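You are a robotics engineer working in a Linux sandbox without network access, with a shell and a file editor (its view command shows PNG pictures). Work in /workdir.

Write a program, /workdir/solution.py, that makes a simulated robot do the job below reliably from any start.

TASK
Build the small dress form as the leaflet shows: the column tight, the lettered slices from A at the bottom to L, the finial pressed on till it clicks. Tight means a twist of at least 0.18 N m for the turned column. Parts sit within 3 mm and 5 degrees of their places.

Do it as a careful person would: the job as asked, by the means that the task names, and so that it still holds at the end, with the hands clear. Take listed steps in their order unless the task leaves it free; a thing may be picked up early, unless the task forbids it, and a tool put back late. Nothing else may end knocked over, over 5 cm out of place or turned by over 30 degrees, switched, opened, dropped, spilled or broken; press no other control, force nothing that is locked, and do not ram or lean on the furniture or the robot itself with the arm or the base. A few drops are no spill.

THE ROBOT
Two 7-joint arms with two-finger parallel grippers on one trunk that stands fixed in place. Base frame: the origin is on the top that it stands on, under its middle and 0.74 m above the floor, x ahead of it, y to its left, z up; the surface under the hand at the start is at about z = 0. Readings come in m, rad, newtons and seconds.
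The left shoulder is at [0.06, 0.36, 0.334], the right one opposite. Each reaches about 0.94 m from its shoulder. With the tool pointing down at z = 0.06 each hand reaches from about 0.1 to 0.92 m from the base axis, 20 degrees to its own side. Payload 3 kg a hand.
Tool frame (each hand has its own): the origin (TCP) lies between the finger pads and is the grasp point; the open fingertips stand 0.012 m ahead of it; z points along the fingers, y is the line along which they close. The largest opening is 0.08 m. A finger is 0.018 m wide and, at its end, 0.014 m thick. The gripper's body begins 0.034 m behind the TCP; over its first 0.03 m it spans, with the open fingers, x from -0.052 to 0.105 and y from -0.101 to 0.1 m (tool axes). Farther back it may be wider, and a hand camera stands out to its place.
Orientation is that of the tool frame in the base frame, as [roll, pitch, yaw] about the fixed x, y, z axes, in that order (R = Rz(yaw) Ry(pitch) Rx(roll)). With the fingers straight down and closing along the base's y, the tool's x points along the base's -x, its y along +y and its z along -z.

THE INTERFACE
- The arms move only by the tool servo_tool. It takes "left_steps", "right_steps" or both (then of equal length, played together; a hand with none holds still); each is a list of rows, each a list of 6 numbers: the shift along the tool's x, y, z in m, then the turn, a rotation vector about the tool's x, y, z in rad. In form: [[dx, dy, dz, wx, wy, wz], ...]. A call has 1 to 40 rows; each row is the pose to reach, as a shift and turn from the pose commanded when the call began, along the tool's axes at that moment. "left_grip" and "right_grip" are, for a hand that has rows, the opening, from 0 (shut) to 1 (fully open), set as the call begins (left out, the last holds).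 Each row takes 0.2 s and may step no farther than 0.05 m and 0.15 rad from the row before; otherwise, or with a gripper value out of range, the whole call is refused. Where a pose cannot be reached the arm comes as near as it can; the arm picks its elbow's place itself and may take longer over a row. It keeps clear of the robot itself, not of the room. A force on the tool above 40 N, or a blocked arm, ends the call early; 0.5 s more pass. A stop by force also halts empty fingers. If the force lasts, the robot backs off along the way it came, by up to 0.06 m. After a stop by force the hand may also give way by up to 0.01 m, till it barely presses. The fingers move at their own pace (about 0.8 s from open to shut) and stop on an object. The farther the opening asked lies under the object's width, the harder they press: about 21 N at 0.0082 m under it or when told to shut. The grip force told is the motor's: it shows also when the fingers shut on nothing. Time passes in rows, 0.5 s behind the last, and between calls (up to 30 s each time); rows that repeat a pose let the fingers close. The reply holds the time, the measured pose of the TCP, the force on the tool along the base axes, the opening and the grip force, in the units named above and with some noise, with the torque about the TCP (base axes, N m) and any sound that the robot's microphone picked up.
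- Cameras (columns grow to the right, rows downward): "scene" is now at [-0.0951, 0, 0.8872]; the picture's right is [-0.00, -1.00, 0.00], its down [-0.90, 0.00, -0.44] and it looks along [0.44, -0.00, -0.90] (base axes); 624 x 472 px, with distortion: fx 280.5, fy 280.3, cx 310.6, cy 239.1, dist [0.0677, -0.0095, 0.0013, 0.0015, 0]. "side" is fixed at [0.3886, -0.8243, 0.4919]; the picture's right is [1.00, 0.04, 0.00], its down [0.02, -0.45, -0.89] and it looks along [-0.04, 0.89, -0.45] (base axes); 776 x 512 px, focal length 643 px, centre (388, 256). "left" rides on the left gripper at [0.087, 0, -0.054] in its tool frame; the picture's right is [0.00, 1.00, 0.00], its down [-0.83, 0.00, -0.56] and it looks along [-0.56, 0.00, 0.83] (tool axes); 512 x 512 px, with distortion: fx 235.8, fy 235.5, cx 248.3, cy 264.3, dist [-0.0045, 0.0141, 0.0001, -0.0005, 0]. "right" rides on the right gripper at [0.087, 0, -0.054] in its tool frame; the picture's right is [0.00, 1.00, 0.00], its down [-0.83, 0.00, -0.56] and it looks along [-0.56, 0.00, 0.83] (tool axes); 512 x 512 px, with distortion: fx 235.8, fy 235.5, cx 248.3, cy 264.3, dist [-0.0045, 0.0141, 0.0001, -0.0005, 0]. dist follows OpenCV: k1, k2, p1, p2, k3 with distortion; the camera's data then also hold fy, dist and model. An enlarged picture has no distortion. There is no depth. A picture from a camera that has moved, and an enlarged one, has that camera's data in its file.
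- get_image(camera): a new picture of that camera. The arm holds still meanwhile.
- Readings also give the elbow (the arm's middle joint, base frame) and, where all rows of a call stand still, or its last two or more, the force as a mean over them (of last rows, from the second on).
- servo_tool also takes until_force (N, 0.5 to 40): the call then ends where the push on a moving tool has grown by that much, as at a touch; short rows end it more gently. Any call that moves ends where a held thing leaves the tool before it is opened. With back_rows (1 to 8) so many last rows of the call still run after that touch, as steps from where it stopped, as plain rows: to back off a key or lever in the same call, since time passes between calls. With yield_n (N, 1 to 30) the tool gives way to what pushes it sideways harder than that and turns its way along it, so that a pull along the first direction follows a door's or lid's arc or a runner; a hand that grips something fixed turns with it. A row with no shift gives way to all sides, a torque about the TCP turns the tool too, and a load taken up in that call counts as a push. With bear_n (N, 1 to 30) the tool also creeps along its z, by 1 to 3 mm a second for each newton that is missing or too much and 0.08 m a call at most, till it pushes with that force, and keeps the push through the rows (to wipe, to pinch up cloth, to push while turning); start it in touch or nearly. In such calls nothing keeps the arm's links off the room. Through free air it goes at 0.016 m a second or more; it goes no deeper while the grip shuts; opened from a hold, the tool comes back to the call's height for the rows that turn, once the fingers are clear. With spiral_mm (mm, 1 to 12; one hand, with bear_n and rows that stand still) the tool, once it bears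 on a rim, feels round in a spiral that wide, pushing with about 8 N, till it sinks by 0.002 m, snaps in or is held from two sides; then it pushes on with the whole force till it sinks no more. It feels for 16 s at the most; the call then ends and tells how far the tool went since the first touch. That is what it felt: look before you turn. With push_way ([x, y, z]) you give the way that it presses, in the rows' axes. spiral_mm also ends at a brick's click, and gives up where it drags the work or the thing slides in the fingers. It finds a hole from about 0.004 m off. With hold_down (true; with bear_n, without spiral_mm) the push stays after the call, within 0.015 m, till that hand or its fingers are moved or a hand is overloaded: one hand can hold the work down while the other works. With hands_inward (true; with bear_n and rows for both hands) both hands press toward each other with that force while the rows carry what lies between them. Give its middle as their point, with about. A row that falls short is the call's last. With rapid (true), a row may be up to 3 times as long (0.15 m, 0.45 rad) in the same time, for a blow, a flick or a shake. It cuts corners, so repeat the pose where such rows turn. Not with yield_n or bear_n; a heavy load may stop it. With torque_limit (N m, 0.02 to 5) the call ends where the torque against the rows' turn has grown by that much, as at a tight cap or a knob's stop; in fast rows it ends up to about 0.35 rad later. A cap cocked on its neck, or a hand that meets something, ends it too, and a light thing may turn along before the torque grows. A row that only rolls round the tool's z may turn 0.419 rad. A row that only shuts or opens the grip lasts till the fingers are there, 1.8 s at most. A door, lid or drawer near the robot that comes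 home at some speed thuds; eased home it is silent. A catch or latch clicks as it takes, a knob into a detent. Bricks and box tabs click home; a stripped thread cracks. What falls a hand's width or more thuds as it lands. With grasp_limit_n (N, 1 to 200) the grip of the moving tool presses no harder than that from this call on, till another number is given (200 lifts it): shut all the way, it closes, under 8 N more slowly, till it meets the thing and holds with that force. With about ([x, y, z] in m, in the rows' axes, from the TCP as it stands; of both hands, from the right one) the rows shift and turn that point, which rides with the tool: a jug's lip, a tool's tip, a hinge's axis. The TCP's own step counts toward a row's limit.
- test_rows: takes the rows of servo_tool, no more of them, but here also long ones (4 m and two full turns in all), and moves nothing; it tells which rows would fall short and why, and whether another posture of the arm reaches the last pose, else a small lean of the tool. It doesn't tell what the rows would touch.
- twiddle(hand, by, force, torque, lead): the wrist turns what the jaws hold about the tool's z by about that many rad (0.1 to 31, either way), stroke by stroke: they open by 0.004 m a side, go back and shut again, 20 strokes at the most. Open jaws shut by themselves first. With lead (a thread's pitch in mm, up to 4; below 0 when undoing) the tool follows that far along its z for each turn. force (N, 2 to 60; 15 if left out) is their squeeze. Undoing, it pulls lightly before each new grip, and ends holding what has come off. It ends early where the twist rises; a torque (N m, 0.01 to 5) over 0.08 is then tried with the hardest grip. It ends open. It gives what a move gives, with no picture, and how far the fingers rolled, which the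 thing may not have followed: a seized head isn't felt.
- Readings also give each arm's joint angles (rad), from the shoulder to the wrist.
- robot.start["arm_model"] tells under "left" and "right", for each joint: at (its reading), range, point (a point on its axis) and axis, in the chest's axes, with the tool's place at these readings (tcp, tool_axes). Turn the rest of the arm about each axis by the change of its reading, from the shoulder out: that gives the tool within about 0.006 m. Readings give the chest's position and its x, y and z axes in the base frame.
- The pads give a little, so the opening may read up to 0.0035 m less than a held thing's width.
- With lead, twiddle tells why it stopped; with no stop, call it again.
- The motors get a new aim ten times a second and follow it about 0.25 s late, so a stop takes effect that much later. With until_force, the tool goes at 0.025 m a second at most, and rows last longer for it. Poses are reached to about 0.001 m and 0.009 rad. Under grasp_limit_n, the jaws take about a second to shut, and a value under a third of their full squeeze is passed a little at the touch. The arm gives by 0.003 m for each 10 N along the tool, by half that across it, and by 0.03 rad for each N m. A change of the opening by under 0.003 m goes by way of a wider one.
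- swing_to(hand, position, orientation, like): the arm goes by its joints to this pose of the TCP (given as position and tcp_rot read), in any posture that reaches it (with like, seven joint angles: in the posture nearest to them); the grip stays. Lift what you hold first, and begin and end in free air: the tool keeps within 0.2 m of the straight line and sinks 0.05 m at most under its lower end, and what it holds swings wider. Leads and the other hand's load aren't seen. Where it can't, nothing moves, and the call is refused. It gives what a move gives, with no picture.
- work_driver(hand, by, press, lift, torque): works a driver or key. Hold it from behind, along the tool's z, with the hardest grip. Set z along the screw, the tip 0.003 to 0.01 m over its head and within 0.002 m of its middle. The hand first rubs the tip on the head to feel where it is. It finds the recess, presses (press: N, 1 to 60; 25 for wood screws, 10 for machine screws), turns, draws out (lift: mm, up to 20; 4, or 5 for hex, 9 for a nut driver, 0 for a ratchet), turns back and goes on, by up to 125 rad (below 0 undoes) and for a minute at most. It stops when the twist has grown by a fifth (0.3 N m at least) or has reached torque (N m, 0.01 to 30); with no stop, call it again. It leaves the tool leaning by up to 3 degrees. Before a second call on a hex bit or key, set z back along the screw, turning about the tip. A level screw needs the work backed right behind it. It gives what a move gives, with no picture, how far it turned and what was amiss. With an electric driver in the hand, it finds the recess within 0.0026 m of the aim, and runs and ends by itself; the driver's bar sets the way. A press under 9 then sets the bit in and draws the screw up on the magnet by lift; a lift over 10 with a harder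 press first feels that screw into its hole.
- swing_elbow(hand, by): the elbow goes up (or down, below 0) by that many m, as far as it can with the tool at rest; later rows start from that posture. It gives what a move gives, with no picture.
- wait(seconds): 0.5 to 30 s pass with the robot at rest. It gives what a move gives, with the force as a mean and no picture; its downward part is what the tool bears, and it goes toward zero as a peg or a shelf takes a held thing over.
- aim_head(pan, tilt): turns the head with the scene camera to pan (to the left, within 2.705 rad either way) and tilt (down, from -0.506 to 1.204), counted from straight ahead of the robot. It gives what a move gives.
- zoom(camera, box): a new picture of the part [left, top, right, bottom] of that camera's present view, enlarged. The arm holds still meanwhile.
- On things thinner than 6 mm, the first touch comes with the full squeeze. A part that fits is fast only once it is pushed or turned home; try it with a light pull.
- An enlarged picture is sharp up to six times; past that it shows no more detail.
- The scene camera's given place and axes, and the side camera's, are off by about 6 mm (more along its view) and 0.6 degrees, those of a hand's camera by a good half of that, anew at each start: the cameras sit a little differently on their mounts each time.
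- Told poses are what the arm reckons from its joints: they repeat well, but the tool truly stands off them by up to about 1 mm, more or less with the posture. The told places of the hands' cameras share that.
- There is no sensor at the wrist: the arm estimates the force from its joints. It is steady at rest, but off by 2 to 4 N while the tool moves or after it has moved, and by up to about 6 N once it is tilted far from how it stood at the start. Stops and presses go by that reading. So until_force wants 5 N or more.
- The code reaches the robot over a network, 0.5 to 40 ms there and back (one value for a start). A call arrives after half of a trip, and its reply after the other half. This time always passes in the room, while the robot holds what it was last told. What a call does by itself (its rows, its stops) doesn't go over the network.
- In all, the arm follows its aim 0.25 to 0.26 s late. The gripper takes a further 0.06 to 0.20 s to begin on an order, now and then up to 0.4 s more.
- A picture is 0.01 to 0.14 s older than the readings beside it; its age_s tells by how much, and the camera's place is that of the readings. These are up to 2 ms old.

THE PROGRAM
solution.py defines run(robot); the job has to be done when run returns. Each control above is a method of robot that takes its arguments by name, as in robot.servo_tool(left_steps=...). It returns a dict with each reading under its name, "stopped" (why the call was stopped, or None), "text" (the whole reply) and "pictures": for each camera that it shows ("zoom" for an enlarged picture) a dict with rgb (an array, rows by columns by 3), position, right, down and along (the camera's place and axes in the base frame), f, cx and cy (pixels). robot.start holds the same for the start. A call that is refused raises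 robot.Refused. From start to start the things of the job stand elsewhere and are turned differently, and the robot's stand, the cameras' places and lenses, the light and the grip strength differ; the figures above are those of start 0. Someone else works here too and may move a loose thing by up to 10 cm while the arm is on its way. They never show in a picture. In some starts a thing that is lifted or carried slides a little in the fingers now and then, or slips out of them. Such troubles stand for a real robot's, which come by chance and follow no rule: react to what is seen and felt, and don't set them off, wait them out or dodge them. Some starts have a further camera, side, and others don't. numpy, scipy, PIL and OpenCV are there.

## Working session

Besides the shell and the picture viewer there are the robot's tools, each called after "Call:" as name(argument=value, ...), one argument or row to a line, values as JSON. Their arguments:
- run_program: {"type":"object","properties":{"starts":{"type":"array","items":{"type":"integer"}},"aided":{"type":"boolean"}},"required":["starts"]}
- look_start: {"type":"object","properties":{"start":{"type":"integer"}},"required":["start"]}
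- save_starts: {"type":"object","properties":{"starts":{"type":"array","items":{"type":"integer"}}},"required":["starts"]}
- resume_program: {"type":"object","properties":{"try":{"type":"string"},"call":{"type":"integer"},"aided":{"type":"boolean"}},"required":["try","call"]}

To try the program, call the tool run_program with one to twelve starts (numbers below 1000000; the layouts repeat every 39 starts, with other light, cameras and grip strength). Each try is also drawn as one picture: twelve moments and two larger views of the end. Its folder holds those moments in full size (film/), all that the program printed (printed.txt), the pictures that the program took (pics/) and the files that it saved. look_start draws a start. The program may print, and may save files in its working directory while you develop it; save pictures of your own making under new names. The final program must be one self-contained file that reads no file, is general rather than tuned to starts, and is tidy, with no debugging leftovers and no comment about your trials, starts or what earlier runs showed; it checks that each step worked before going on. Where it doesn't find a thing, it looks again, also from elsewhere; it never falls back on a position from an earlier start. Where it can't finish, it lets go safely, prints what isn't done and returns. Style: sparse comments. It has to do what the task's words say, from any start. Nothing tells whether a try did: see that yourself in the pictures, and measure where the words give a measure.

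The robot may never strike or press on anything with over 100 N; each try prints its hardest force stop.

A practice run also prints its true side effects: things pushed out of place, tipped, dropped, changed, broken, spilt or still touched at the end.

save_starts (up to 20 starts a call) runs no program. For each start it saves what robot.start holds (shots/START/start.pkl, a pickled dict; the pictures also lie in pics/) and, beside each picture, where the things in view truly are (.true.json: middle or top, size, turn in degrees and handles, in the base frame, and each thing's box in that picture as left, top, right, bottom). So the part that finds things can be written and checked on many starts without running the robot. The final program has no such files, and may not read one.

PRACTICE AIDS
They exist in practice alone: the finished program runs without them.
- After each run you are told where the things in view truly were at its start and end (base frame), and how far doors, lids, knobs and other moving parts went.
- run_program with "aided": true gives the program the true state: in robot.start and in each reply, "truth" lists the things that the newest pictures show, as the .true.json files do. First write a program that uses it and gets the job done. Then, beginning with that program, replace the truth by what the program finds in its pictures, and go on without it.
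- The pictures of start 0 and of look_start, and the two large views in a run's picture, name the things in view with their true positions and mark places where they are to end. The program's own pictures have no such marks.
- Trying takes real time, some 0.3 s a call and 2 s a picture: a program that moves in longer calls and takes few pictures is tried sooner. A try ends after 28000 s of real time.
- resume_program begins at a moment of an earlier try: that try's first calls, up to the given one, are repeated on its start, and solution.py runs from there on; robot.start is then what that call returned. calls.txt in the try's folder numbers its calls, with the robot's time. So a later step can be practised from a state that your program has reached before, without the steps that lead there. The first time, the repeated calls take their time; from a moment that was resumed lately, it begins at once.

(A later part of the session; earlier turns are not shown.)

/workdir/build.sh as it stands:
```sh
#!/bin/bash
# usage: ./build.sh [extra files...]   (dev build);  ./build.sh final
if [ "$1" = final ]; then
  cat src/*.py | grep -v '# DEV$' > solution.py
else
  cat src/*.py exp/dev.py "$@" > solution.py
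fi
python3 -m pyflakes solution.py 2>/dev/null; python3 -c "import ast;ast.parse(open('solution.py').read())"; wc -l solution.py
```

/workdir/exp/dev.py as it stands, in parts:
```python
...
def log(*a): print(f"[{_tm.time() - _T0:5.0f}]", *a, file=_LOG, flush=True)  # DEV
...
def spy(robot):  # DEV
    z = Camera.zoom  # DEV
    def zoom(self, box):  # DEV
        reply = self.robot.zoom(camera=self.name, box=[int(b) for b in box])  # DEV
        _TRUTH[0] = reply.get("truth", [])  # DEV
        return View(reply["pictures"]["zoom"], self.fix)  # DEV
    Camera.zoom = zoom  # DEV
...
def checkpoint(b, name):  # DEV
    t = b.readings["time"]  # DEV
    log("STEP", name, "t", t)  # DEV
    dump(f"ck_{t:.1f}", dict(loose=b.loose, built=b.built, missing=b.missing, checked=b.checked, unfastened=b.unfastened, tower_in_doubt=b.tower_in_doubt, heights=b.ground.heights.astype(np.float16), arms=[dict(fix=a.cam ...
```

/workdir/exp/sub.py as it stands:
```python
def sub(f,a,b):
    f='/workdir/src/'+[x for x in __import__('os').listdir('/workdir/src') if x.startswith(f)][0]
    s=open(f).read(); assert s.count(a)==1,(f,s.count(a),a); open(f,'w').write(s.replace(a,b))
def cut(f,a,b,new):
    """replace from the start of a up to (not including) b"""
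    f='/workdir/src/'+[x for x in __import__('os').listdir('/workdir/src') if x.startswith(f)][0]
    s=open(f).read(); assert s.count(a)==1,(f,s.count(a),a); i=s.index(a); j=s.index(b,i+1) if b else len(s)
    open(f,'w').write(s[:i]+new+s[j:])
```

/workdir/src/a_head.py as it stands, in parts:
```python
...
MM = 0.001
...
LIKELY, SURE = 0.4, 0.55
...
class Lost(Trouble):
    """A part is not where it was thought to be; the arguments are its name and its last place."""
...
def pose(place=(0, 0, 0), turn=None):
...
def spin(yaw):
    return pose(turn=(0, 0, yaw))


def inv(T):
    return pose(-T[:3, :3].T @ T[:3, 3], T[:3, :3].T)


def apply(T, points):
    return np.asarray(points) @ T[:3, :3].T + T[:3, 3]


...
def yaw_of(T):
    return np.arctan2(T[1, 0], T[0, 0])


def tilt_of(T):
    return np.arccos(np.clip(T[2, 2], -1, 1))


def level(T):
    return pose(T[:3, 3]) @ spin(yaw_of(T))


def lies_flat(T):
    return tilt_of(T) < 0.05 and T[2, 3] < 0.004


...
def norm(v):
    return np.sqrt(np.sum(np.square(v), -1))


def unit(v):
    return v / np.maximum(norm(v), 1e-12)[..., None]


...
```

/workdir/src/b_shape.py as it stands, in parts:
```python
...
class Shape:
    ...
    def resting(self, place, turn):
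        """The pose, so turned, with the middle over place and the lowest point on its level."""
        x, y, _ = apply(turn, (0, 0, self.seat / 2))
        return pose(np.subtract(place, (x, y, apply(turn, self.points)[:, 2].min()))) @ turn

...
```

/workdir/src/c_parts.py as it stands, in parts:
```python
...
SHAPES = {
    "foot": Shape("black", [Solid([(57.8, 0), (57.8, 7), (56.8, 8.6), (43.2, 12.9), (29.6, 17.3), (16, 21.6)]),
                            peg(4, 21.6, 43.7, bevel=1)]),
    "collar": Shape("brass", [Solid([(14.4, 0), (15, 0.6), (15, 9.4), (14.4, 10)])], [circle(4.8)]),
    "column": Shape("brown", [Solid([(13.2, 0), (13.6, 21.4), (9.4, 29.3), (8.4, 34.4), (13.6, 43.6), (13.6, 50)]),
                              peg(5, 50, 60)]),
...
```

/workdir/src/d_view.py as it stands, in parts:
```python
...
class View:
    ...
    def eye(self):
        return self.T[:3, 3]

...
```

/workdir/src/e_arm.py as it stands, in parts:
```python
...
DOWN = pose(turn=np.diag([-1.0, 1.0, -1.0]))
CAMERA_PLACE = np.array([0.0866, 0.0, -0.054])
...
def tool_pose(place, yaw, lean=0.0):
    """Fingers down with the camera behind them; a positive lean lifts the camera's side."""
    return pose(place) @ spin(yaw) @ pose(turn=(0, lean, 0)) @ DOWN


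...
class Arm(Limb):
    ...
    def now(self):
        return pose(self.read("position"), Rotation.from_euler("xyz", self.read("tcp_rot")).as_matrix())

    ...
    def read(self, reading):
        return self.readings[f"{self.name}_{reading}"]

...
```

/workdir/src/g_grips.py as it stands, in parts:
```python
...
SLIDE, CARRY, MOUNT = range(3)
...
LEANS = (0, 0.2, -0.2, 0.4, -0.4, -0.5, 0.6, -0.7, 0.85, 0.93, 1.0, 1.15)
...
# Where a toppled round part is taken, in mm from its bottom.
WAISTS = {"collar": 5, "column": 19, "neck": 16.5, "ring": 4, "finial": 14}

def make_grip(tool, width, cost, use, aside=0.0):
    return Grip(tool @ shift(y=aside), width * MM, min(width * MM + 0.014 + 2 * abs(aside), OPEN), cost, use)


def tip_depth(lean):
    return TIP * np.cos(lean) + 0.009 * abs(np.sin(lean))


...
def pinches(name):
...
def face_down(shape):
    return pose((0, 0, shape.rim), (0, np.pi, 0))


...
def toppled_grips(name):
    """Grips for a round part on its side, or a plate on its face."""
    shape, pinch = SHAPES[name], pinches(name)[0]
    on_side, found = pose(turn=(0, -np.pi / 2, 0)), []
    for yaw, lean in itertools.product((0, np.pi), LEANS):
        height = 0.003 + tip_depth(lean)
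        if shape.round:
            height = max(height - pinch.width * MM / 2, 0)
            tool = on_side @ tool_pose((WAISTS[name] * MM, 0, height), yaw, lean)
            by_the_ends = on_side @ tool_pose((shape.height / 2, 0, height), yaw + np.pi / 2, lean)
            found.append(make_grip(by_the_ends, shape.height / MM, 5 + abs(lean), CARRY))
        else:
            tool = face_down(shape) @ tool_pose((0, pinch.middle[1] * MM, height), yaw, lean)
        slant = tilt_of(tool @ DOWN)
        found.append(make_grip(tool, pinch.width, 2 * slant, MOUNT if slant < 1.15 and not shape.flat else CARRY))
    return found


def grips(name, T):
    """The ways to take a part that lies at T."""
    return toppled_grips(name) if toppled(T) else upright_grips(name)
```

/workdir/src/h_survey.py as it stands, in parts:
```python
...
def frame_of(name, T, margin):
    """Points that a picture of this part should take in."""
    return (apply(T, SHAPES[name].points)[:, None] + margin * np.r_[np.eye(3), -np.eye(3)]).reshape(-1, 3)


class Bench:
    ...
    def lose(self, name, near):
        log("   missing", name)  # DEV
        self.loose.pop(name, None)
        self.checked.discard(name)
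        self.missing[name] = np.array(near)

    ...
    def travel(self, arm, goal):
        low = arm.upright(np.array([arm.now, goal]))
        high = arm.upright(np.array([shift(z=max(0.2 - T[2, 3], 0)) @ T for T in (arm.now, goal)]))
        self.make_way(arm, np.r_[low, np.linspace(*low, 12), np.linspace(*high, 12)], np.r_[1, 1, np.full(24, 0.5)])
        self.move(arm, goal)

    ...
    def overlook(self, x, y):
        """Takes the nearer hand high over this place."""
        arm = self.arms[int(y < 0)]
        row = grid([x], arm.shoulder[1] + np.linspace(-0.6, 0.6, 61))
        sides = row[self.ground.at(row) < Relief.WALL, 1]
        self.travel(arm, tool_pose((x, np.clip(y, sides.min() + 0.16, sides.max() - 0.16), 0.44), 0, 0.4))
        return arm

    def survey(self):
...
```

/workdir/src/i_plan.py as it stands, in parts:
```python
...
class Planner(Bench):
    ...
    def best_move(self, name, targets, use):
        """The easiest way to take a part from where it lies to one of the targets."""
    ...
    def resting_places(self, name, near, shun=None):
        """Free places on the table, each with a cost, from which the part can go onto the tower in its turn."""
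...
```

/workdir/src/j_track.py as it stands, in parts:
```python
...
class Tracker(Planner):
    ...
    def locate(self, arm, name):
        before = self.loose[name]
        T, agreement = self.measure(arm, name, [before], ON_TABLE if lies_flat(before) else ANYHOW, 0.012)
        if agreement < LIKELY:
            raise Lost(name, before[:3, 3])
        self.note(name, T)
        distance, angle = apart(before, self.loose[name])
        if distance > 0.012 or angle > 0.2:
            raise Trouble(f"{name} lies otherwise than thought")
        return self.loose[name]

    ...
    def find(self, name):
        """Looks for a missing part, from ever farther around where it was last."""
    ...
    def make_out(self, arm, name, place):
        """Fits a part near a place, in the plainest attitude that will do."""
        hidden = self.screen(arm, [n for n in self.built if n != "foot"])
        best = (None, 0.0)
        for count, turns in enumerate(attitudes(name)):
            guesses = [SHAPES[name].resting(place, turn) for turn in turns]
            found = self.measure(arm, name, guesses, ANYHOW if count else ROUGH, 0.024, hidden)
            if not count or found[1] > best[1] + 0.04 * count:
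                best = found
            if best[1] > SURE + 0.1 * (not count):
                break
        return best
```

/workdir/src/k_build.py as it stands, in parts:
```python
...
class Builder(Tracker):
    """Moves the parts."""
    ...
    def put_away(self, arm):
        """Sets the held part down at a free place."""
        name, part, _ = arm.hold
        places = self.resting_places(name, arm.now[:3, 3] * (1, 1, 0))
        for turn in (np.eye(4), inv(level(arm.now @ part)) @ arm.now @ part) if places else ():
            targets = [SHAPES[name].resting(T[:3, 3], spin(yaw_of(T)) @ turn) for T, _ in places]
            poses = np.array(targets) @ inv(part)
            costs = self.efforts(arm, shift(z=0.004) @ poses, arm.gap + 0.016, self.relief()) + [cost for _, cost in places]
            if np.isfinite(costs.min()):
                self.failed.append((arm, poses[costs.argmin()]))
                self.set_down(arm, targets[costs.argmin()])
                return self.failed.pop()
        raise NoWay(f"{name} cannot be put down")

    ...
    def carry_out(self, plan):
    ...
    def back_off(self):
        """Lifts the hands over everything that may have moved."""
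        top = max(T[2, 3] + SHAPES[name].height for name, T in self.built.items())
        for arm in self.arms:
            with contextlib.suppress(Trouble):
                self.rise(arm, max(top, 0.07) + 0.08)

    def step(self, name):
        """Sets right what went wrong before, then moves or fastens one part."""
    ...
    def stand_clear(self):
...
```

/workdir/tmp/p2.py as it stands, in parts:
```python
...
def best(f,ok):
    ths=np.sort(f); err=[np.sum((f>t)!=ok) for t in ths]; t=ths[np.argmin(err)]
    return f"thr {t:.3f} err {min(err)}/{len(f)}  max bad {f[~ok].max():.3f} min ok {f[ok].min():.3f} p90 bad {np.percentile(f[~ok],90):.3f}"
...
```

View /workdir/tmp/m.png

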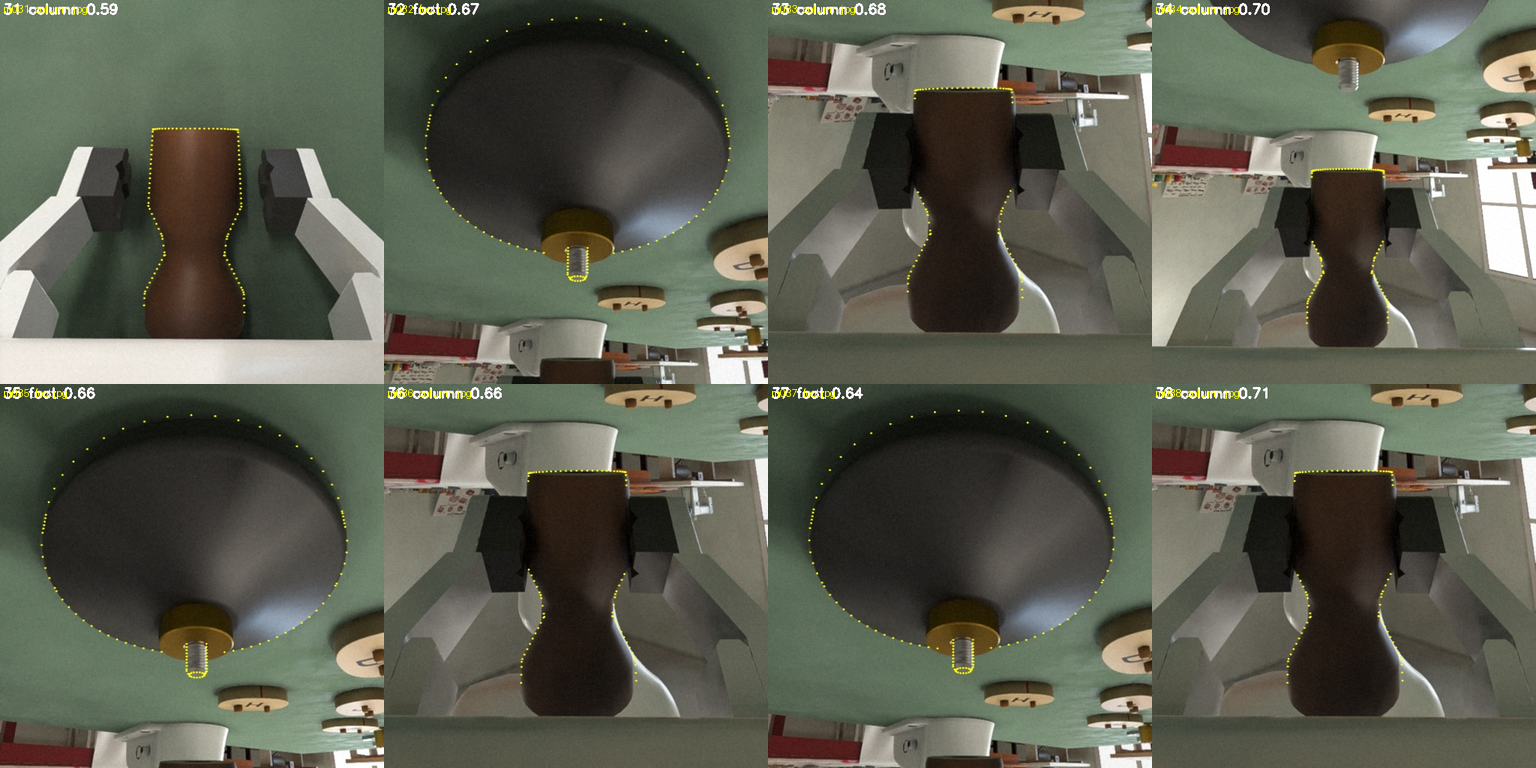

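View /workdir/runs/023_start55/film.png

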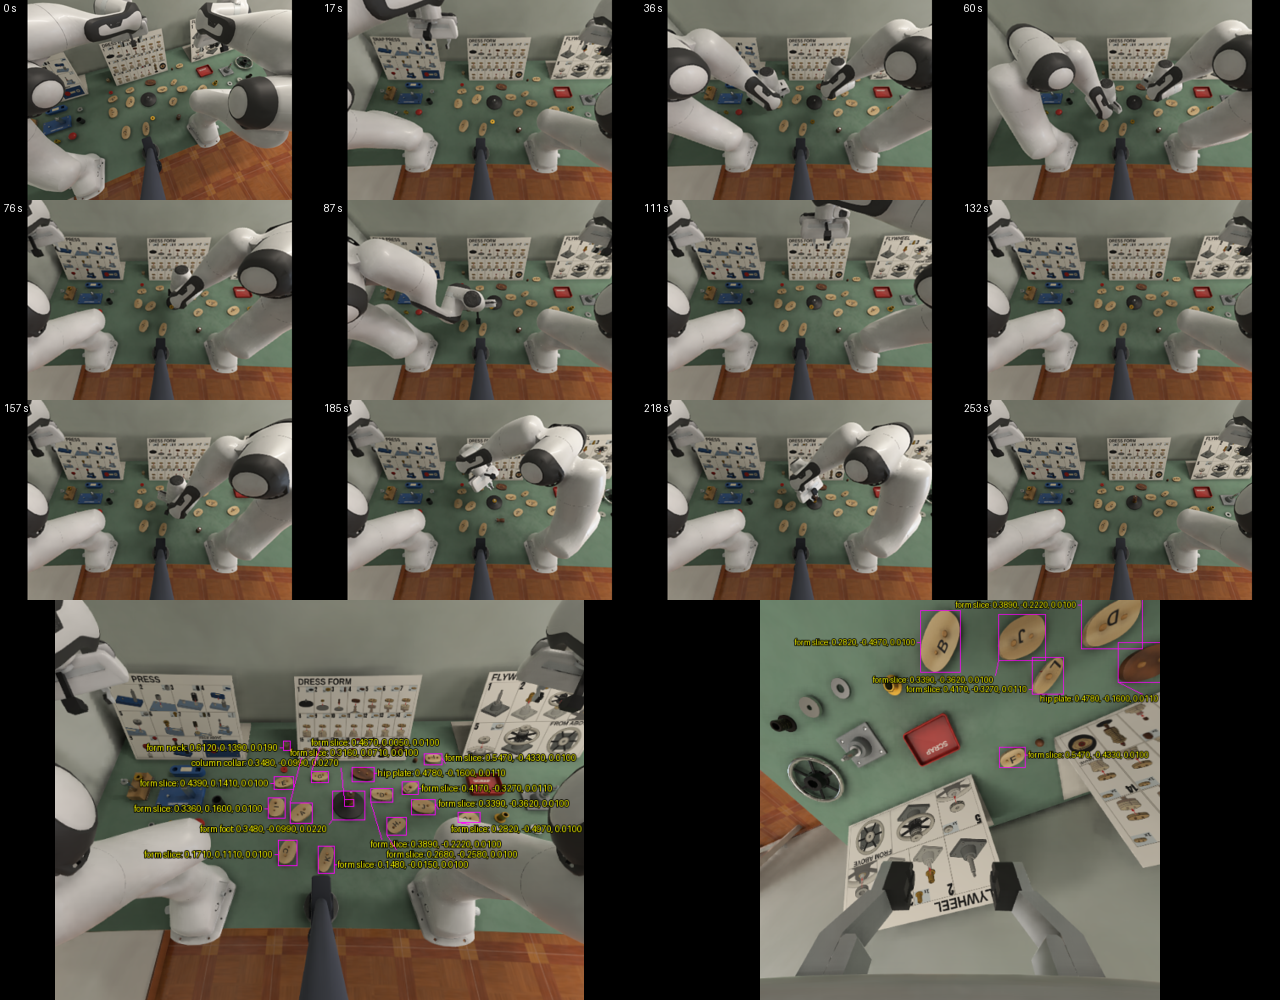

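```bash
cd /workdir && cat src/d_view.py
```

```text
# ---------------------------------------------------------------- measuring in pictures

# How many pixels away edges are looked for, round by round, when a guess is poor.
FAR = (14, 10, 7, 4, 2.5, 2.5)


class View:
    """A picture without distortion, with the camera's told pose and its corrected pose T."""
    CHANNELS = np.array([[0.33, 0.34, 0.33], [1.2, -1.2, 0], [0.3, 0.3, -0.6]], np.float32)

    def __init__(self, picture, fix):
        self.rgb, self.f = np.asarray(picture["rgb"]), picture["f"]
        self.centre = np.array([picture["cx"], picture["cy"]])
        u, _, vt = np.linalg.svd(np.array([picture[k] for k in ("right", "down", "along")]).T)
        self.told = pose(picture["position"], u @ vt)
        self.T = self.told @ fix
        self.size = np.array(self.rgb.shape[1::-1])
        self.blurs = {}

    @property
    def eye(self):
        return self.T[:3, 3]

    def pixels(self, local):
        return local[..., :2] / np.maximum(local[..., 2:], 1e-3) * self.f + self.centre

    def project(self, points):
        return self.pixels(apply(inv(self.T), points))

    def on_plane(self, uv, z):
        flat = (np.asarray(uv, float) - self.centre) / self.f
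        ray = flat @ self.T[:3, :2].T + self.T[:3, 2]
        return self.eye + ray * ((z - self.eye[2]) / np.minimum(ray[..., 2:], -1e-3))

    def shows(self, uv, border=3):
        return np.all((uv > border) & (uv < self.size - 1 - border), -1)

    def scale(self, point):
        """Pixels per metre at this point."""
        return self.f / max(apply(inv(self.T), point)[2], 0.01)

    def tones(self, blur):
        if blur not in self.blurs:
            self.blurs[blur] = cv2.GaussianBlur(cv2.transform(self.rgb.astype(np.float32), self.CHANNELS), (0, 0), blur)
        return self.blurs[blur]


def sample(image, uv):
    uv = uv.astype(np.float32)
    return cv2.remap(image, uv[..., 0], uv[..., 1], cv2.INTER_LINEAR, borderMode=cv2.BORDER_REPLICATE)


def outline(view, shape, T, hidden=None):
    """A part's visible edge points, their pixels and their normals in the picture."""
    points, ways = shape.edges(apply(inv(T), view.eye))
    uv = view.project(apply(T, points))
    keep = view.shows(uv)
    if hidden is not None:
        keep &= ~hidden(apply(T, points), view.eye)
    along = unit(view.project(apply(T, points + 1e-4 * ways)) - uv)
    return points[keep], uv[keep], (along[:, ::-1] * [1, -1])[keep]


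def snap(view, uv, normals, reach, blur):
    """For each point, the offset along its normal to the likeliest edge, and that edge's weight."""
    steps = np.arange(-reach - 1.5, reach + 1.51, 0.5)
    line = uv[:, None] + normals[:, None] * steps[:, None]
    along = normals[:, None, ::-1] * [1, -1]
    tones = sum(sample(view.tones(blur), line + along * t) for t in (-1.6, 0, 1.6)) / 3
    slope, steps = norm(tones[:, 2:] - tones[:, :-2]), steps[1:-1]
    left, mid, right = slope[:, :-2], slope[:, 1:-1], slope[:, 2:]
    merit = np.where((mid >= left) & (mid > right), mid ** 0.7, 0) * np.exp(-(steps[1:-1] / reach) ** 2)
    i, k = np.arange(len(uv)), merit.argmax(1)
    bend = np.minimum(left[i, k] - 2 * mid[i, k] + right[i, k], -1e-6)
    offset = steps[1:-1][k] + np.clip(0.25 * (left[i, k] - right[i, k]) / bend, -0.5, 0.5)
    strength = np.where(merit[i, k] > 0, mid[i, k] * blur, 0)
    return offset, strength ** 2 / (strength ** 2 + 9)


def slide(view, shape, T, span, turns=(0,), hidden=None):
    """Shifts and turns a part on its level to where the picture's edges suit it best."""
    points, _, normals = outline(view, shape, T, hidden)
    if len(points) < 20:
        return T, 0.0
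    every = 1 + len(points) // 160
    points, normals = points[::every], normals[::every]
    scale = view.scale(T[:3, 3])
    count = int(np.clip(span * scale / 2, 2, 9))
    blur = int(np.clip(round(0.45 * span * scale / count), 1, 5))
    ticks = np.linspace(-span, span, 2 * count + 1)
    offsets = grid(ticks, ticks, [0])
    best = (T, 0.0)
    for turn in turns:
        turned = pose(T[:3, 3], (spin(turn) @ T)[:3, :3])
        uv = view.project(apply(turned, points) + offsets[:, None])
        step = norm(sample(view.tones(blur), uv + blur * normals) - sample(view.tones(blur), uv - blur * normals))
        score = np.mean(step / (step + 12), 1)
        if score.max() > best[1]:
            best = (pose(offsets[score.argmax()]) @ turned, score.max())
    return best


def fit(view, shape, T, slack, frame=None, hidden=None, reaches=FAR[2:]):
    """Refines a pose on the picture's edges; also gives the share of the edges that agree.

    slack is how far the pose is expected to be off along and about the axes of frame."""
    frame = pose(T[:3, 3]) if frame is None else frame
    local, stiffness, x = inv(frame) @ T, np.asarray(slack, float) ** -2, np.zeros(6)
    scale = view.scale(T[:3, 3])

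    def moved(change):
        result = frame @ pose(change[:3], change[3:]) @ local
        return result @ spin(-yaw_of(inv(T) @ result)) if shape.round else result

    for reach in reaches:
        points, uv, normals = outline(view, shape, moved(x), hidden)
        if len(points) < 20:
            return T, 0.0
        offset, weight = snap(view, uv, normals, reach, 1 if scale < 4500 else 1.5)
        slopes = np.stack([np.sum((view.project(apply(moved(x + d), points)) - uv) * normals, 1)
                           for d in 1e-5 * np.eye(6)], 1) * 1e5
        step = np.zeros(6)
        for width in reach * np.array([1, 0.7, 0.5, 0.4, 0.4]):
            w = weight / (1 + ((offset - slopes @ step) / width) ** 2) ** 2
            w *= 40 / len(w) / max(0.4, 0.08 * MM * scale) ** 2
            step = np.linalg.solve(slopes.T * w @ slopes + np.diag(stiffness), slopes.T @ (w * offset) - stiffness * x)
        x += step
    return moved(x), float(np.mean(weight * np.exp(-((offset - slopes @ step) / max(1, 0.25 * MM * scale)) ** 2)))


def search(view, shape, guesses, span, slack, frame=None, hidden=None):
    """The best fit that any of the rough guesses leads to."""
    small_turns = (0,) if shape.round else (-0.12, -0.06, 0, 0.06, 0.12) if len(guesses) < 9 else (-0.1, 0.1)
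    slid = sorted((slide(view, shape, T, span, small_turns, hidden) for T in guesses), key=lambda guess: -guess[1])[:10]
    starts = [slide(view, shape, T, span / 4, small_turns, hidden)[0] if span > 0.015 else T for T, _ in slid]
    tries = [(T, FAR) for T in [guesses[0]] + starts] + [(T, FAR[3:]) for T in (guesses[0], starts[0])]
    return max((fit(view, shape, T, slack, frame, hidden, reaches) for T, reaches in tries), key=lambda result: result[1])


def hues(view, known):
    """Redness, blueness and brightness of each pixel against the green table; known parts count as table."""
    image = np.log(cv2.GaussianBlur(view.rgb.astype(np.float32), (0, 0), 0.8) + 6)
    image = np.dstack([image[..., 0] - image[..., 1], image[..., 2] - image[..., 1], image[..., 1]])
    dullness = image[..., :2].max(-1)
    image -= np.median(image[dullness <= np.percentile(dullness, 18)], 0)
    for name, T in known.items():
        for solid in SHAPES[name].solids:
            uv = view.project(apply(T, solid.rings().reshape(-1, 3)))
            hull = cv2.convexHull(np.clip(uv, -2000, 2000).round().astype(np.int32))
            cv2.fillPoly(image, [hull], (0, 0, 0))
            cv2.polylines(image, [hull], True, (0, 0, 0), 5)
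    return image


def is_table(hue):
    return (abs(hue[..., 0]) < 0.09) & (abs(hue[..., 1]) < 0.11)


def disc(radius):
    return cv2.getStructuringElement(cv2.MORPH_ELLIPSE, (2 * radius + 1, 2 * radius + 1))


def bare_table(view, known):
    """A mask of the table's pixels. Black things mirror its hue, but are much darker than it."""
    hue = hues(view, known)
    green, light = is_table(hue).astype(np.float32), hue[..., 2]
    around = cv2.GaussianBlur(light * green, (0, 0), 20) / (cv2.GaussianBlur(green, (0, 0), 20) + 1e-3)
    mask = cv2.morphologyEx((green * (light > around - 0.45)).astype(np.uint8), cv2.MORPH_OPEN, disc(2))
    return cv2.morphologyEx(mask, cv2.MORPH_CLOSE, disc(2))


def patches(view, known):
    """Patches on the table that may be further parts: colour, area, middle, and way of the long axis."""
    cell, corner = 1.5 * MM, np.array([-0.1, -0.9, 0.01])
    uv = view.project(corner + grid(np.arange(640), np.arange(1400), [0]) * cell).reshape(640, 1400, 2)
    hue, seen = sample(hues(view, known), uv), view.shows(uv, 0)
    red, blue, light = np.moveaxis(hue, -1, 0)
    black = (red > 0.1) & (red < 0.32) & (blue > 0.03) & (light < -0.1)
    green = is_table(hue) & seen

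    def filled(mask):
        mask = cv2.morphologyEx((mask & seen).astype(np.uint8), cv2.MORPH_CLOSE, disc(1))
        holes = [c for c in cv2.findContours(mask, cv2.RETR_LIST, cv2.CHAIN_APPROX_SIMPLE)[0] if cv2.contourArea(c) < 400]
        for hole in holes:
            cv2.fillPoly(mask, [hole], 1)
        return mask

    warm = filled(red - 0.8 * blue > 0.33)
    cores = cv2.erode(warm, disc(9))
    small = cv2.morphologyEx(warm & ~cv2.dilate(cores, disc(12)), cv2.MORPH_OPEN, disc(3))
    dark = cv2.erode(filled(black), disc(24))
    found = []
    for mask, rim in ((cores, 9), (small, 0), (dark, 24)):
        _, labels, boxes, _ = cv2.connectedComponentsWithStats(mask)
        for label, (left, top, width, height, area) in enumerate(boxes[1:], 1):
            pad = rim + 10
            origin = np.maximum([top - pad, left - pad], 0)
            window = np.s_[origin[0]:top + height + pad, origin[1]:left + width + pad]
            blob = (labels[window] == label).astype(np.uint8)
            around = cv2.dilate(blob, disc(rim + 8)) > cv2.dilate(blob, disc(rim + 4))
            if area > 2500 or (green[window] | black[window] & (mask is not dark))[around].mean() < 0.3:
                continue
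            r, b, _ = np.median(hue[window][blob > 0], 0)
            colour = ("black" if mask is dark else "red" if r > 0.85 and b > -0.4 else "brass" if b < -0.45
                      else "brown" if r > 0.43 else "tan")
            cells = np.argwhere(blob)
            axis = np.linalg.svd(cells - cells.mean(0), full_matrices=False)[2][0]
            size = cv2.dilate(blob, disc(rim)).sum() * cell ** 2
            found.append((colour, size, corner[:2] + (origin + cells.mean(0)) * cell, np.arctan2(axis[1], axis[0])))
    return found


ROUGH = (0.01, 0.01, 0.002, 0.004, 0.004, 0.3)


def footprint(shape):
    return cv2.contourArea((shape.body.curve * shape.body.profile[:, 0].max() / MM).astype(np.float32)) * MM ** 2


def alike(colour, other):
    return colour == other or {colour, other} == {"tan", "brown"}


def may_be(name, patch):
    colour, size = patch[:2]
    shape = SHAPES[name]
    largest = footprint(shape) + 2 * shape.radius * shape.seat * 1.2
    return alike(colour, shape.colour) and 0.4 * footprint(shape) < size < 1.35 * largest


def identify(view, patch, names):
    """Fits the named parts to a patch: name -> (pose, agreement)."""
    _, _, middle, axis = patch
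    guesses = []
    for name in names:
        shape = SHAPES[name]
        place = view.on_plane(view.project(np.r_[middle, 0.01]), min(shape.seat * 0.6, 0.03))
        for yaw in (0,) if shape.round else (axis, axis + np.pi):
            turns = (0,) if shape.round else (-0.16, -0.08, 0, 0.08, 0.16)
            guesses.append((name,) + slide(view, shape, shift(*place[:2]) @ spin(yaw), 7 * MM, turns))
    found = {}
    for name, T, _ in sorted(guesses, key=lambda guess: -guess[2])[:4]:
        T, agreement = fit(view, SHAPES[name], T, ROUGH, reaches=FAR[3:])
        if agreement > found.get(name, (T, 0))[1]:
            found[name] = (T, agreement)
    return found
```

```bash
cd /workdir && python3 - <<'E'
exec(open('/workdir/exp/sub.py').read())
sub('g','''WAISTS = {"collar": 5, "column": 19, "neck": 16.5, "ring": 4, "finial": 14}''','''WAISTS = {"collar": (5,), "column": (44, 19), "neck": (16.5,), "ring": (4,), "finial": (14,)}''')
cut('g','''    shape, pinch = SHAPES[name], pinches(name)[0]
''','''def grips(name, T):''','''    shape, pinch = SHAPES[name], pinches(name)[0]
    on_side, found = pose(turn=(0, -np.pi / 2, 0)), []
    for yaw, lean in itertools.product((0, np.pi), LEANS):
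        height = 0.003 + tip_depth(lean)
        if shape.round:
            height = max(height - pinch.width * MM / 2, 0)
            tools = [on_side @ tool_pose((waist * MM, 0, height), yaw, lean) for waist in WAISTS[name]]
            by_the_ends = on_side @ tool_pose((shape.height / 2, 0, height), yaw + np.pi / 2, lean)
            found.append(make_grip(by_the_ends, shape.height / MM, 5 + abs(lean), CARRY))
        else:
            tools = [face_down(shape) @ tool_pose((0, pinch.middle[1] * MM, height), yaw, lean)]
        found += [make_grip(tool, pinch.width, 2 * tilt_of(tool @ DOWN), CARRY) for tool in tools]
    return found


''')
sub('h','''        """Takes the nearer hand high over this place."""
        arm = self.arms[int(y < 0)]
''','''        """Takes the nearer hand high over this place, and the other one out of its sight."""
        arm, other = self.arms[int(y < 0)], self.arms[int(y >= 0)]
        if other.side * other.now[1, 3] < 0.3:
            with contextlib.suppress(NoWay):
                self.travel(other, other.parks[0])
''')
sub('j','''        if agreement < LIKELY:
            raise Lost(name, before[:3, 3])
''','''        if agreement < SURE and not lies_flat(before):
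            bottom = apply(before, (0, 0, SHAPES[name].seat / 2)) * (1, 1, 0) + (0, 0, frame_of(name, before, 0)[:, 2].min())
            T, agreement = max((T, agreement), self.make_out(arm, name, bottom), key=lambda found: found[1])
        if agreement < LIKELY:
            raise Lost(name, before[:3, 3])
''')
sub('j','''            if best[1] > SURE + 0.1 * (not count):
                break
        return best
''','''            if best[1] > SURE + 0.1 * (not count):
                break
        # A part that seems sunk into the table or the foot is nearer to the camera.
        T, agreement = best
        floor = np.interp(norm((T - self.built["foot"])[:2, 3]), *SHAPES["foot"].body.profile[::-1].T)
        sunk = max(floor - T[2, 3], -frame_of(name, T, 0)[:, 2].min(), 0)
        return pose(sunk * unit(apply(arm.now, CAMERA_PLACE) - T[:3, 3])) @ T, agreement
''')
sub('k','''        for turn in (np.eye(4), inv(level(arm.now @ part)) @ arm.now @ part) if places else ():''',
'''        for turn in (np.eye(4), inv(level(arm.now @ part)) @ arm.now @ part, DOWN @ part) if places else ():''')
E
cat > tmp/topple.py <<'E'
def run(robot):
    spy(robot)
    b = Builder(robot)
    try:
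        b.survey()
        rng = np.random.default_rng(int(abs(robot.start["left_position"][0]) * 1e5))
        for name in ("column", "neck", "finial"):
            try:
                places = [(SHAPES[name].resting(T[:3, 3], spin(yaw_of(T)) @ pose(turn=(0, t, 0))), c + rng.uniform(0, 1) + 3 * (1.57 - t))
                          for T, c in b.resting_places(name, b.loose[name][:3, 3])[:48] for t in (1.57, 1.4, 1.25, 1.1)]
                keep_grips = globals()["grips"]
                globals()["grips"] = lambda n, T: [g for g in keep_grips(n, T) if 0.8 < tilt_of(g.tool @ DOWN) < 1.05 and g.use == MOUNT]
                plan = b.best_move(name, places, CARRY)
                globals()["grips"] = keep_grips
                if plan.arm:
                    b.carry_out(plan); b.find(name); print("laid", name, round(tilt_of(b.loose[name]), 2))
            except Trouble as t:
                print("lay", name, t)
                if isinstance(t, Lost): b.lose(*t.args)
                b.back_off()
                for arm in b.arms:
                    if arm.hold: b.put_away(arm)
        for name in ("column", "neck", "finial"):
            for _ in range(8):
                if name in b.loose and lies_flat(b.loose[name]): print("stood", name, _); break
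                checkpoint(b, name)
                b.checked |= set(b.loose)
                try: b.step(name)
                except Trouble as t:
                    log("TROUBLE", t); print("T:", t)
                    if isinstance(t, Lost): b.lose(*t.args)
                    b.back_off()
    except Trouble as trouble:
        print(trouble)
    b.stand_clear()
E
./build.sh tmp/topple.py; time OMP_NUM_THREADS=1 python3 exp/land.py 0 120
```

```text
2067 solution.py
104 of 120
75 L8 L r0.045 a-1.6 tilt 0.40 z0.010
0 L0 ring r0.057 a0.3 tilt 0.54 z0.008
2 L5 ring r0.060 a-0.6 tilt 0.47 z0.006
26 L5 ring r0.053 a0.5 tilt 0.43 z0.009
73 L2 ring r0.060 a1.9 tilt 0.45 z0.004
80 L17 ring r0.032 a0.3 tilt 0.31 z0.016
29 L11 finial over r0.081 a-2.6 tilt 1.57 z0.008
66 L12 finial over r0.099 a0.5 tilt 1.57 z0.009
71 L6 finial over r0.083 a-1.0 tilt 1.57 z0.008
72 L0 finial over r0.125 a0.1 tilt 1.57 z0.009
93 L18 finial over r0.084 a-3.1 tilt 1.57 z0.009
3 L8 neck over r0.073 a-2.9 tilt 1.57 z0.014
17 L11 neck over r0.130 a-0.5 tilt 1.57 z0.014
67 L13 neck over r0.073 a2.2 tilt 1.57 z0.014
83 L6 neck over r0.090 a-2.9 tilt 1.57 z0.014
91 L13 neck over r0.121 a-0.5 tilt 1.57 z0.014
real	1m1.479s
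user	1m54.248s
sys	0m2.707s
```

Call:
run_program(
  starts=[16,23,24,26,27,29],
)

```text
start 16: the program ran to its end; ended at 54 s after 44 calls; force stops 0; side effects: none; picture: runs/024_start16/film.png
truly, at the start (base frame, m): form foot middle [0.348, -0.1, 0.022], turned -88.0 degrees; column collar middle [0.201, -0.08, 0.005], turned -177.0 degrees; hip plate middle [0.478, -0.16, 0.011], turned -104.0 degrees; form slice middle [0.373, 0.029, 0.01], turned -34.0 degrees; form slice middle [0.282, -0.497, 0.01], turned 121.0 degrees; form slice middle [0.171, 0.111, 0.01], turned 161.0 degrees; form slice middle [0.389, -0.222, 0.01], turned -95.0 degrees; form slice middle [0.439, 0.141, 0.01], turned -76.0 degrees; form slice middle [0.547, -0.433, 0.01], turned 93.0 degrees; form slice middle [0.467, 0.005, 0.01], turned -80.0 degrees; form slice middle [0.268, -0.258, 0.01], turned 127.0 degrees; form slice middle [0.336, 0.16, 0.01], turned -4.0 degrees; form slice middle [0.339, -0.362, 0.01], turned -98.0 degrees; form slice middle [0.148, -0.015, 0.01], turned -17.0 degrees; form slice middle [0.417, -0.327, 0.011], turned -57.0 degrees; form neck middle [0.612, 0.139, 0.019], turned -19.0 degrees
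truly, at the end (base frame, m): form foot middle [0.348, -0.1, 0.022], turned -88.0 degrees; column collar middle [0.201, -0.08, 0.005], turned -177.0 degrees; hip plate middle [0.478, -0.16, 0.011], turned -104.0 degrees; form slice middle [0.373, 0.029, 0.01], turned -34.0 degrees; form slice middle [0.282, -0.497, 0.01], turned 121.0 degrees; form slice middle [0.171, 0.111, 0.01], turned 161.0 degrees; form slice middle [0.389, -0.222, 0.01], turned -95.0 degrees; form slice middle [0.439, 0.141, 0.01], turned -76.0 degrees; form slice middle [0.547, -0.433, 0.01], turned 93.0 degrees; form slice middle [0.467, 0.005, 0.01], turned -80.0 degrees; form slice middle [0.268, -0.258, 0.01], turned 127.0 degrees; form slice middle [0.336, 0.16, 0.01], turned -4.0 degrees; form slice middle [0.339, -0.362, 0.01], turned -98.0 degrees; form slice middle [0.148, -0.015, 0.01], turned -17.0 degrees; form slice middle [0.417, -0.327, 0.011], turned -57.0 degrees; form neck middle [0.612, 0.139, 0.019], turned -19.0 degrees
stood column 0
stood neck 0
stood finial 0

start 23: the program ran to its end; ended at 73 s after 63 calls; force stops 0; side effects: none; picture: runs/024_start23/film.png
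truly, at the start (base frame, m): form foot middle [0.377, -0.063, 0.022], turned -90.0 degrees; column collar middle [0.263, -0.04, 0.005], turned 162.0 degrees; hip plate middle [0.482, -0.015, 0.011], turned -88.0 degrees; form slice middle [0.384, 0.089, 0.01], turned 115.0 degrees; form slice middle [0.281, -0.403, 0.01], turned -74.0 degrees; form slice middle [0.147, 0.234, 0.01], turned 118.0 degrees; form slice middle [0.331, -0.211, 0.01], turned 107.0 degrees; form slice middle [0.484, 0.194, 0.01], turned 20.0 degrees; form slice middle [0.517, -0.359, 0.01], turned 170.0 degrees; form slice middle [0.476, 0.079, 0.01], turned -89.0 degrees; form slice middle [0.236, -0.269, 0.01], turned -61.0 degrees; form slice middle [0.346, 0.231, 0.01], turned 120.0 degrees; form slice middle [0.386, -0.345, 0.01], turned 73.0 degrees; form slice middle [0.165, 0.0, 0.01], turned 171.0 degrees; form slice middle [0.443, -0.224, 0.011], turned -10.0 degrees; form neck middle [0.139, 0.105, 0.019], turned 57.0 degrees
truly, at the end (base frame, m): form foot middle [0.377, -0.063, 0.022], turned -90.0 degrees; column collar middle [0.263, -0.04, 0.005], turned 162.0 degrees; hip plate middle [0.482, -0.015, 0.011], turned -88.0 degrees; form slice middle [0.384, 0.089, 0.01], turned 115.0 degrees; form slice middle [0.281, -0.403, 0.01], turned -74.0 degrees; form slice middle [0.147, 0.234, 0.01], turned 118.0 degrees; form slice middle [0.331, -0.211, 0.01], turned 107.0 degrees; form slice middle [0.484, 0.194, 0.01], turned 20.0 degrees; form slice middle [0.517, -0.359, 0.01], turned 170.0 degrees; form slice middle [0.476, 0.079, 0.01], turned -89.0 degrees; form slice middle [0.236, -0.269, 0.01], turned -61.0 degrees; form slice middle [0.346, 0.231, 0.01],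 turned 120.0 degrees; form slice middle [0.386, -0.345, 0.01], turned 73.0 degrees; form slice middle [0.165, 0.0, 0.01], turned 171.0 degrees; form slice middle [0.443, -0.224, 0.011], turned -10.0 degrees; form neck middle [0.139, 0.105, 0.019], turned 57.0 degrees
stood column 0
stood neck 0
stood finial 0

start 24: the program ran to its end; ended at 45 s after 42 calls; force stops 0; side effects: none; picture: runs/024_start24/film.png
truly, at the start (base frame, m): form foot middle [0.22, 0.037, 0.022], turned -173.0 degrees; column collar middle [0.501, -0.02, 0.005], turned -115.0 degrees; hip plate middle [0.409, 0.064, 0.011], turned -34.0 degrees; form slice middle [0.396, 0.191, 0.01], turned 147.0 degrees; form slice middle [0.17, -0.189, 0.01], turned -163.0 degrees; form slice middle [0.233, 0.397, 0.01], turned -87.0 degrees; form slice middle [0.433, -0.117, 0.01], turned -97.0 degrees; form slice middle [0.455, 0.336, 0.01], turned -98.0 degrees; form slice middle [0.485, -0.261, 0.01], turned 30.0 degrees; form slice middle [0.491, 0.186, 0.01], turned -96.0 degrees; form slice middle [0.156, -0.085, 0.01], turned -86.0 degrees; form slice middle [0.347, 0.337, 0.01], turned -27.0 degrees; form slice middle [0.339, -0.235, 0.01], turned -107.0 degrees; form slice middle [0.271, 0.189, 0.01], turned 48.0 degrees; form slice middle [0.502, -0.104, 0.011], turned 106.0 degrees; form neck middle [0.312, 0.435, 0.019], turned 86.0 degrees
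truly, at the end (base frame, m): form foot middle [0.22, 0.037, 0.022], turned -173.0 degrees; column collar middle [0.501, -0.02, 0.005], turned -115.0 degrees; hip plate middle [0.409, 0.064, 0.011], turned -34.0 degrees; form slice middle [0.396, 0.191, 0.01], turned 147.0 degrees; form slice middle [0.17, -0.189, 0.01], turned -163.0 degrees; form slice middle [0.233, 0.397, 0.01], turned -87.0 degrees; form slice middle [0.433, -0.117, 0.01], turned -97.0 degrees; form slice middle [0.455, 0.336, 0.01], turned -98.0 degrees; form slice middle [0.485, -0.261, 0.01], turned 30.0 degrees; form slice middle [0.491, 0.186, 0.01], turned -96.0 degrees; form slice middle [0.156, -0.085, 0.01], turned -86.0 degrees; form slice middle [0.347, 0.337, 0.01], turned -27.0 degrees; form slice middle [0.339, -0.235, 0.01], turned -107.0 degrees; form slice middle [0.271, 0.189, 0.01], turned 48.0 degrees; form slice middle [0.502, -0.104, 0.011], turned 106.0 degrees; form neck middle [0.312, 0.435, 0.019], turned 86.0 degrees
stood column 0
stood neck 0
stood finial 0

start 26: the program ran to its end; ended at 48 s after 42 calls; force stops 0; side effects: none; picture: runs/024_start26/film.png
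truly, at the start (base frame, m): form foot middle [0.369, -0.017, 0.022], turned -83.0 degrees; column collar middle [0.259, 0.072, 0.005], turned -85.0 degrees; hip plate middle [0.484, -0.017, 0.011], turned 86.0 degrees; form slice middle [0.352, 0.103, 0.01], turned 12.0 degrees; form slice middle [0.255, -0.376, 0.01], turned -58.0 degrees; form slice middle [0.108, 0.193, 0.01], turned -119.0 degrees; form slice middle [0.409, -0.187, 0.01], turned -126.0 degrees; form slice middle [0.425, 0.212, 0.01], turned 145.0 degrees; form slice middle [0.471, -0.316, 0.01], turned 110.0 degrees; form slice middle [0.49, 0.099, 0.01], turned -80.0 degrees; form slice middle [0.282, -0.2, 0.01], turned -93.0 degrees; form slice middle [0.22, 0.226, 0.01], turned 140.0 degrees; form slice middle [0.363, -0.35, 0.01], turned -169.0 degrees; form slice middle [0.187, 0.008, 0.01], turned 86.0 degrees; form slice middle [0.498, -0.144, 0.011], turned 100.0 degrees; form neck middle [0.302, 0.32, 0.019], turned 71.0 degrees
truly, at the end (base frame, m): form foot middle [0.369, -0.017, 0.022], turned -83.0 degrees; column collar middle [0.259, 0.072, 0.005], turned -85.0 degrees; hip plate middle [0.484, -0.017, 0.011], turned 86.0 degrees; form slice middle [0.352, 0.103, 0.01], turned 12.0 degrees; form slice middle [0.255, -0.376, 0.01], turned -58.0 degrees; form slice middle [0.108, 0.193, 0.01], turned -119.0 degrees; form slice middle [0.409, -0.187, 0.01], turned -126.0 degrees; form slice middle [0.425, 0.212, 0.01], turned 145.0 degrees; form slice middle [0.471, -0.316, 0.01], turned 110.0 degrees; form slice middle [0.49, 0.099, 0.01], turned -80.0 degrees; form slice middle [0.282, -0.2, 0.01], turned -93.0 degrees; form slice middle [0.22, 0.226, 0.01], turned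 140.0 degrees; form slice middle [0.363, -0.35, 0.01], turned -169.0 degrees; form slice middle [0.187, 0.008, 0.01], turned 86.0 degrees; form slice middle [0.498, -0.144, 0.011], turned 100.0 degrees; form neck middle [0.302, 0.32, 0.019], turned 71.0 degrees
stood column 0
stood neck 0
stood finial 0

start 27: the program ran to its end; ended at 56 s after 43 calls; force stops 0; side effects: none; picture: runs/024_start27/film.png
truly, at the start (base frame, m): form foot middle [0.39, -0.132, 0.022], turned -84.0 degrees; column collar middle [0.322, 0.135, 0.005], turned 45.0 degrees; hip plate middle [0.496, -0.118, 0.011], turned -93.0 degrees; form slice middle [0.411, 0.036, 0.01], turned 59.0 degrees; form slice middle [0.265, -0.421, 0.01], turned -76.0 degrees; form slice middle [0.109, 0.153, 0.01], turned 101.0 degrees; form slice middle [0.379, -0.249, 0.01], turned -23.0 degrees; form slice middle [0.478, 0.291, 0.01], turned -86.0 degrees; form slice middle [0.5, -0.354, 0.01], turned 41.0 degrees; form slice middle [0.5, 0.003, 0.01], turned 100.0 degrees; form slice middle [0.241, -0.271, 0.01], turned 19.0 degrees; form slice middle [0.439, 0.174, 0.01], turned 96.0 degrees; form slice middle [0.387, -0.374, 0.01], turned -62.0 degrees; form slice middle [0.26, 0.044, 0.01], turned -9.0 degrees; form slice middle [0.516, -0.267, 0.011], turned -85.0 degrees; form neck middle [0.201, -0.048, 0.019], turned 114.0 degrees
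truly, at the end (base frame, m): form foot middle [0.336, -0.06, 0.022], turned -78.0 degrees; column collar middle [0.322, 0.135, 0.005], turned 45.0 degrees; hip plate middle [0.496, -0.118, 0.011], turned -93.0 degrees; form slice middle [0.411, 0.036, 0.01], turned 59.0 degrees; form slice middle [0.265, -0.421, 0.01], turned -76.0 degrees; form slice middle [0.109, 0.153, 0.01], turned 101.0 degrees; form slice middle [0.379, -0.249, 0.01], turned -23.0 degrees; form slice middle [0.478, 0.291, 0.01], turned -86.0 degrees; form slice middle [0.5, -0.354, 0.01], turned 41.0 degrees; form slice middle [0.5, 0.003, 0.01], turned 100.0 degrees; form slice middle [0.241, -0.271, 0.01], turned 19.0 degrees; form slice middle [0.439, 0.174, 0.01], turned 96.0 degrees; form slice middle [0.387, -0.374, 0.01], turned -62.0 degrees; form slice middle [0.26, 0.044, 0.01], turned -9.0 degrees; form slice middle [0.516, -0.267, 0.011], turned -85.0 degrees; form neck middle [0.201, -0.048, 0.019], turned 114.0 degrees
stood column 0
stood neck 0
stood finial 0

start 29: the program ran to its end; ended at 48 s after 43 calls; force stops 0; side effects: none; picture: runs/024_start29/film.png
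truly, at the start (base frame, m): form foot middle [0.368, -0.069, 0.022], turned -71.0 degrees; column collar middle [0.192, -0.049, 0.005], turned 39.0 degrees; hip plate middle [0.487, -0.042, 0.011], turned -96.0 degrees; form slice middle [0.348, 0.078, 0.01], turned -57.0 degrees; form slice middle [0.261, -0.401, 0.01], turned 42.0 degrees; form slice middle [0.171, 0.228, 0.01], turned -128.0 degrees; form slice middle [0.417, -0.205, 0.01], turned -100.0 degrees; form slice middle [0.577, 0.21, 0.01], turned -1.0 degrees; form slice middle [0.454, -0.345, 0.01], turned -16.0 degrees; form slice middle [0.445, 0.066, 0.01], turned -177.0 degrees; form slice middle [0.287, -0.265, 0.01], turned -81.0 degrees; form slice middle [0.417, 0.231, 0.01], turned -25.0 degrees; form slice middle [0.375, -0.323, 0.01], turned -87.0 degrees; form slice middle [0.206, 0.031, 0.01], turned 17.0 degrees; form slice middle [0.485, -0.167, 0.011], turned -101.0 degrees; form neck middle [0.293, 0.244, 0.019], turned -52.0 degrees
truly, at the end (base frame, m): form foot middle [0.368, -0.069, 0.022], turned -71.0 degrees; column collar middle [0.192, -0.049, 0.005], turned 39.0 degrees; hip plate middle [0.487, -0.042, 0.011], turned -96.0 degrees; form slice middle [0.348, 0.078, 0.01], turned -57.0 degrees; form slice middle [0.261, -0.401, 0.01], turned 42.0 degrees; form slice middle [0.171, 0.228, 0.01], turned -128.0 degrees; form slice middle [0.417, -0.205, 0.01], turned -100.0 degrees; form slice middle [0.577, 0.21, 0.01], turned -1.0 degrees; form slice middle [0.454, -0.345, 0.01], turned -16.0 degrees; form slice middle [0.445, 0.066, 0.01], turned -177.0 degrees; form slice middle [0.287, -0.265, 0.01], turned -81.0 degrees; form slice middle [0.417, 0.231,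 0.01], turned -25.0 degrees; form slice middle [0.375, -0.323, 0.01], turned -87.0 degrees; form slice middle [0.206, 0.031, 0.01], turned 17.0 degrees; form slice middle [0.485, -0.167, 0.011], turned -101.0 degrees; form neck middle [0.293, 0.244, 0.019], turned -52.0 degrees
stood column 0
stood neck 0
stood finial 0
```

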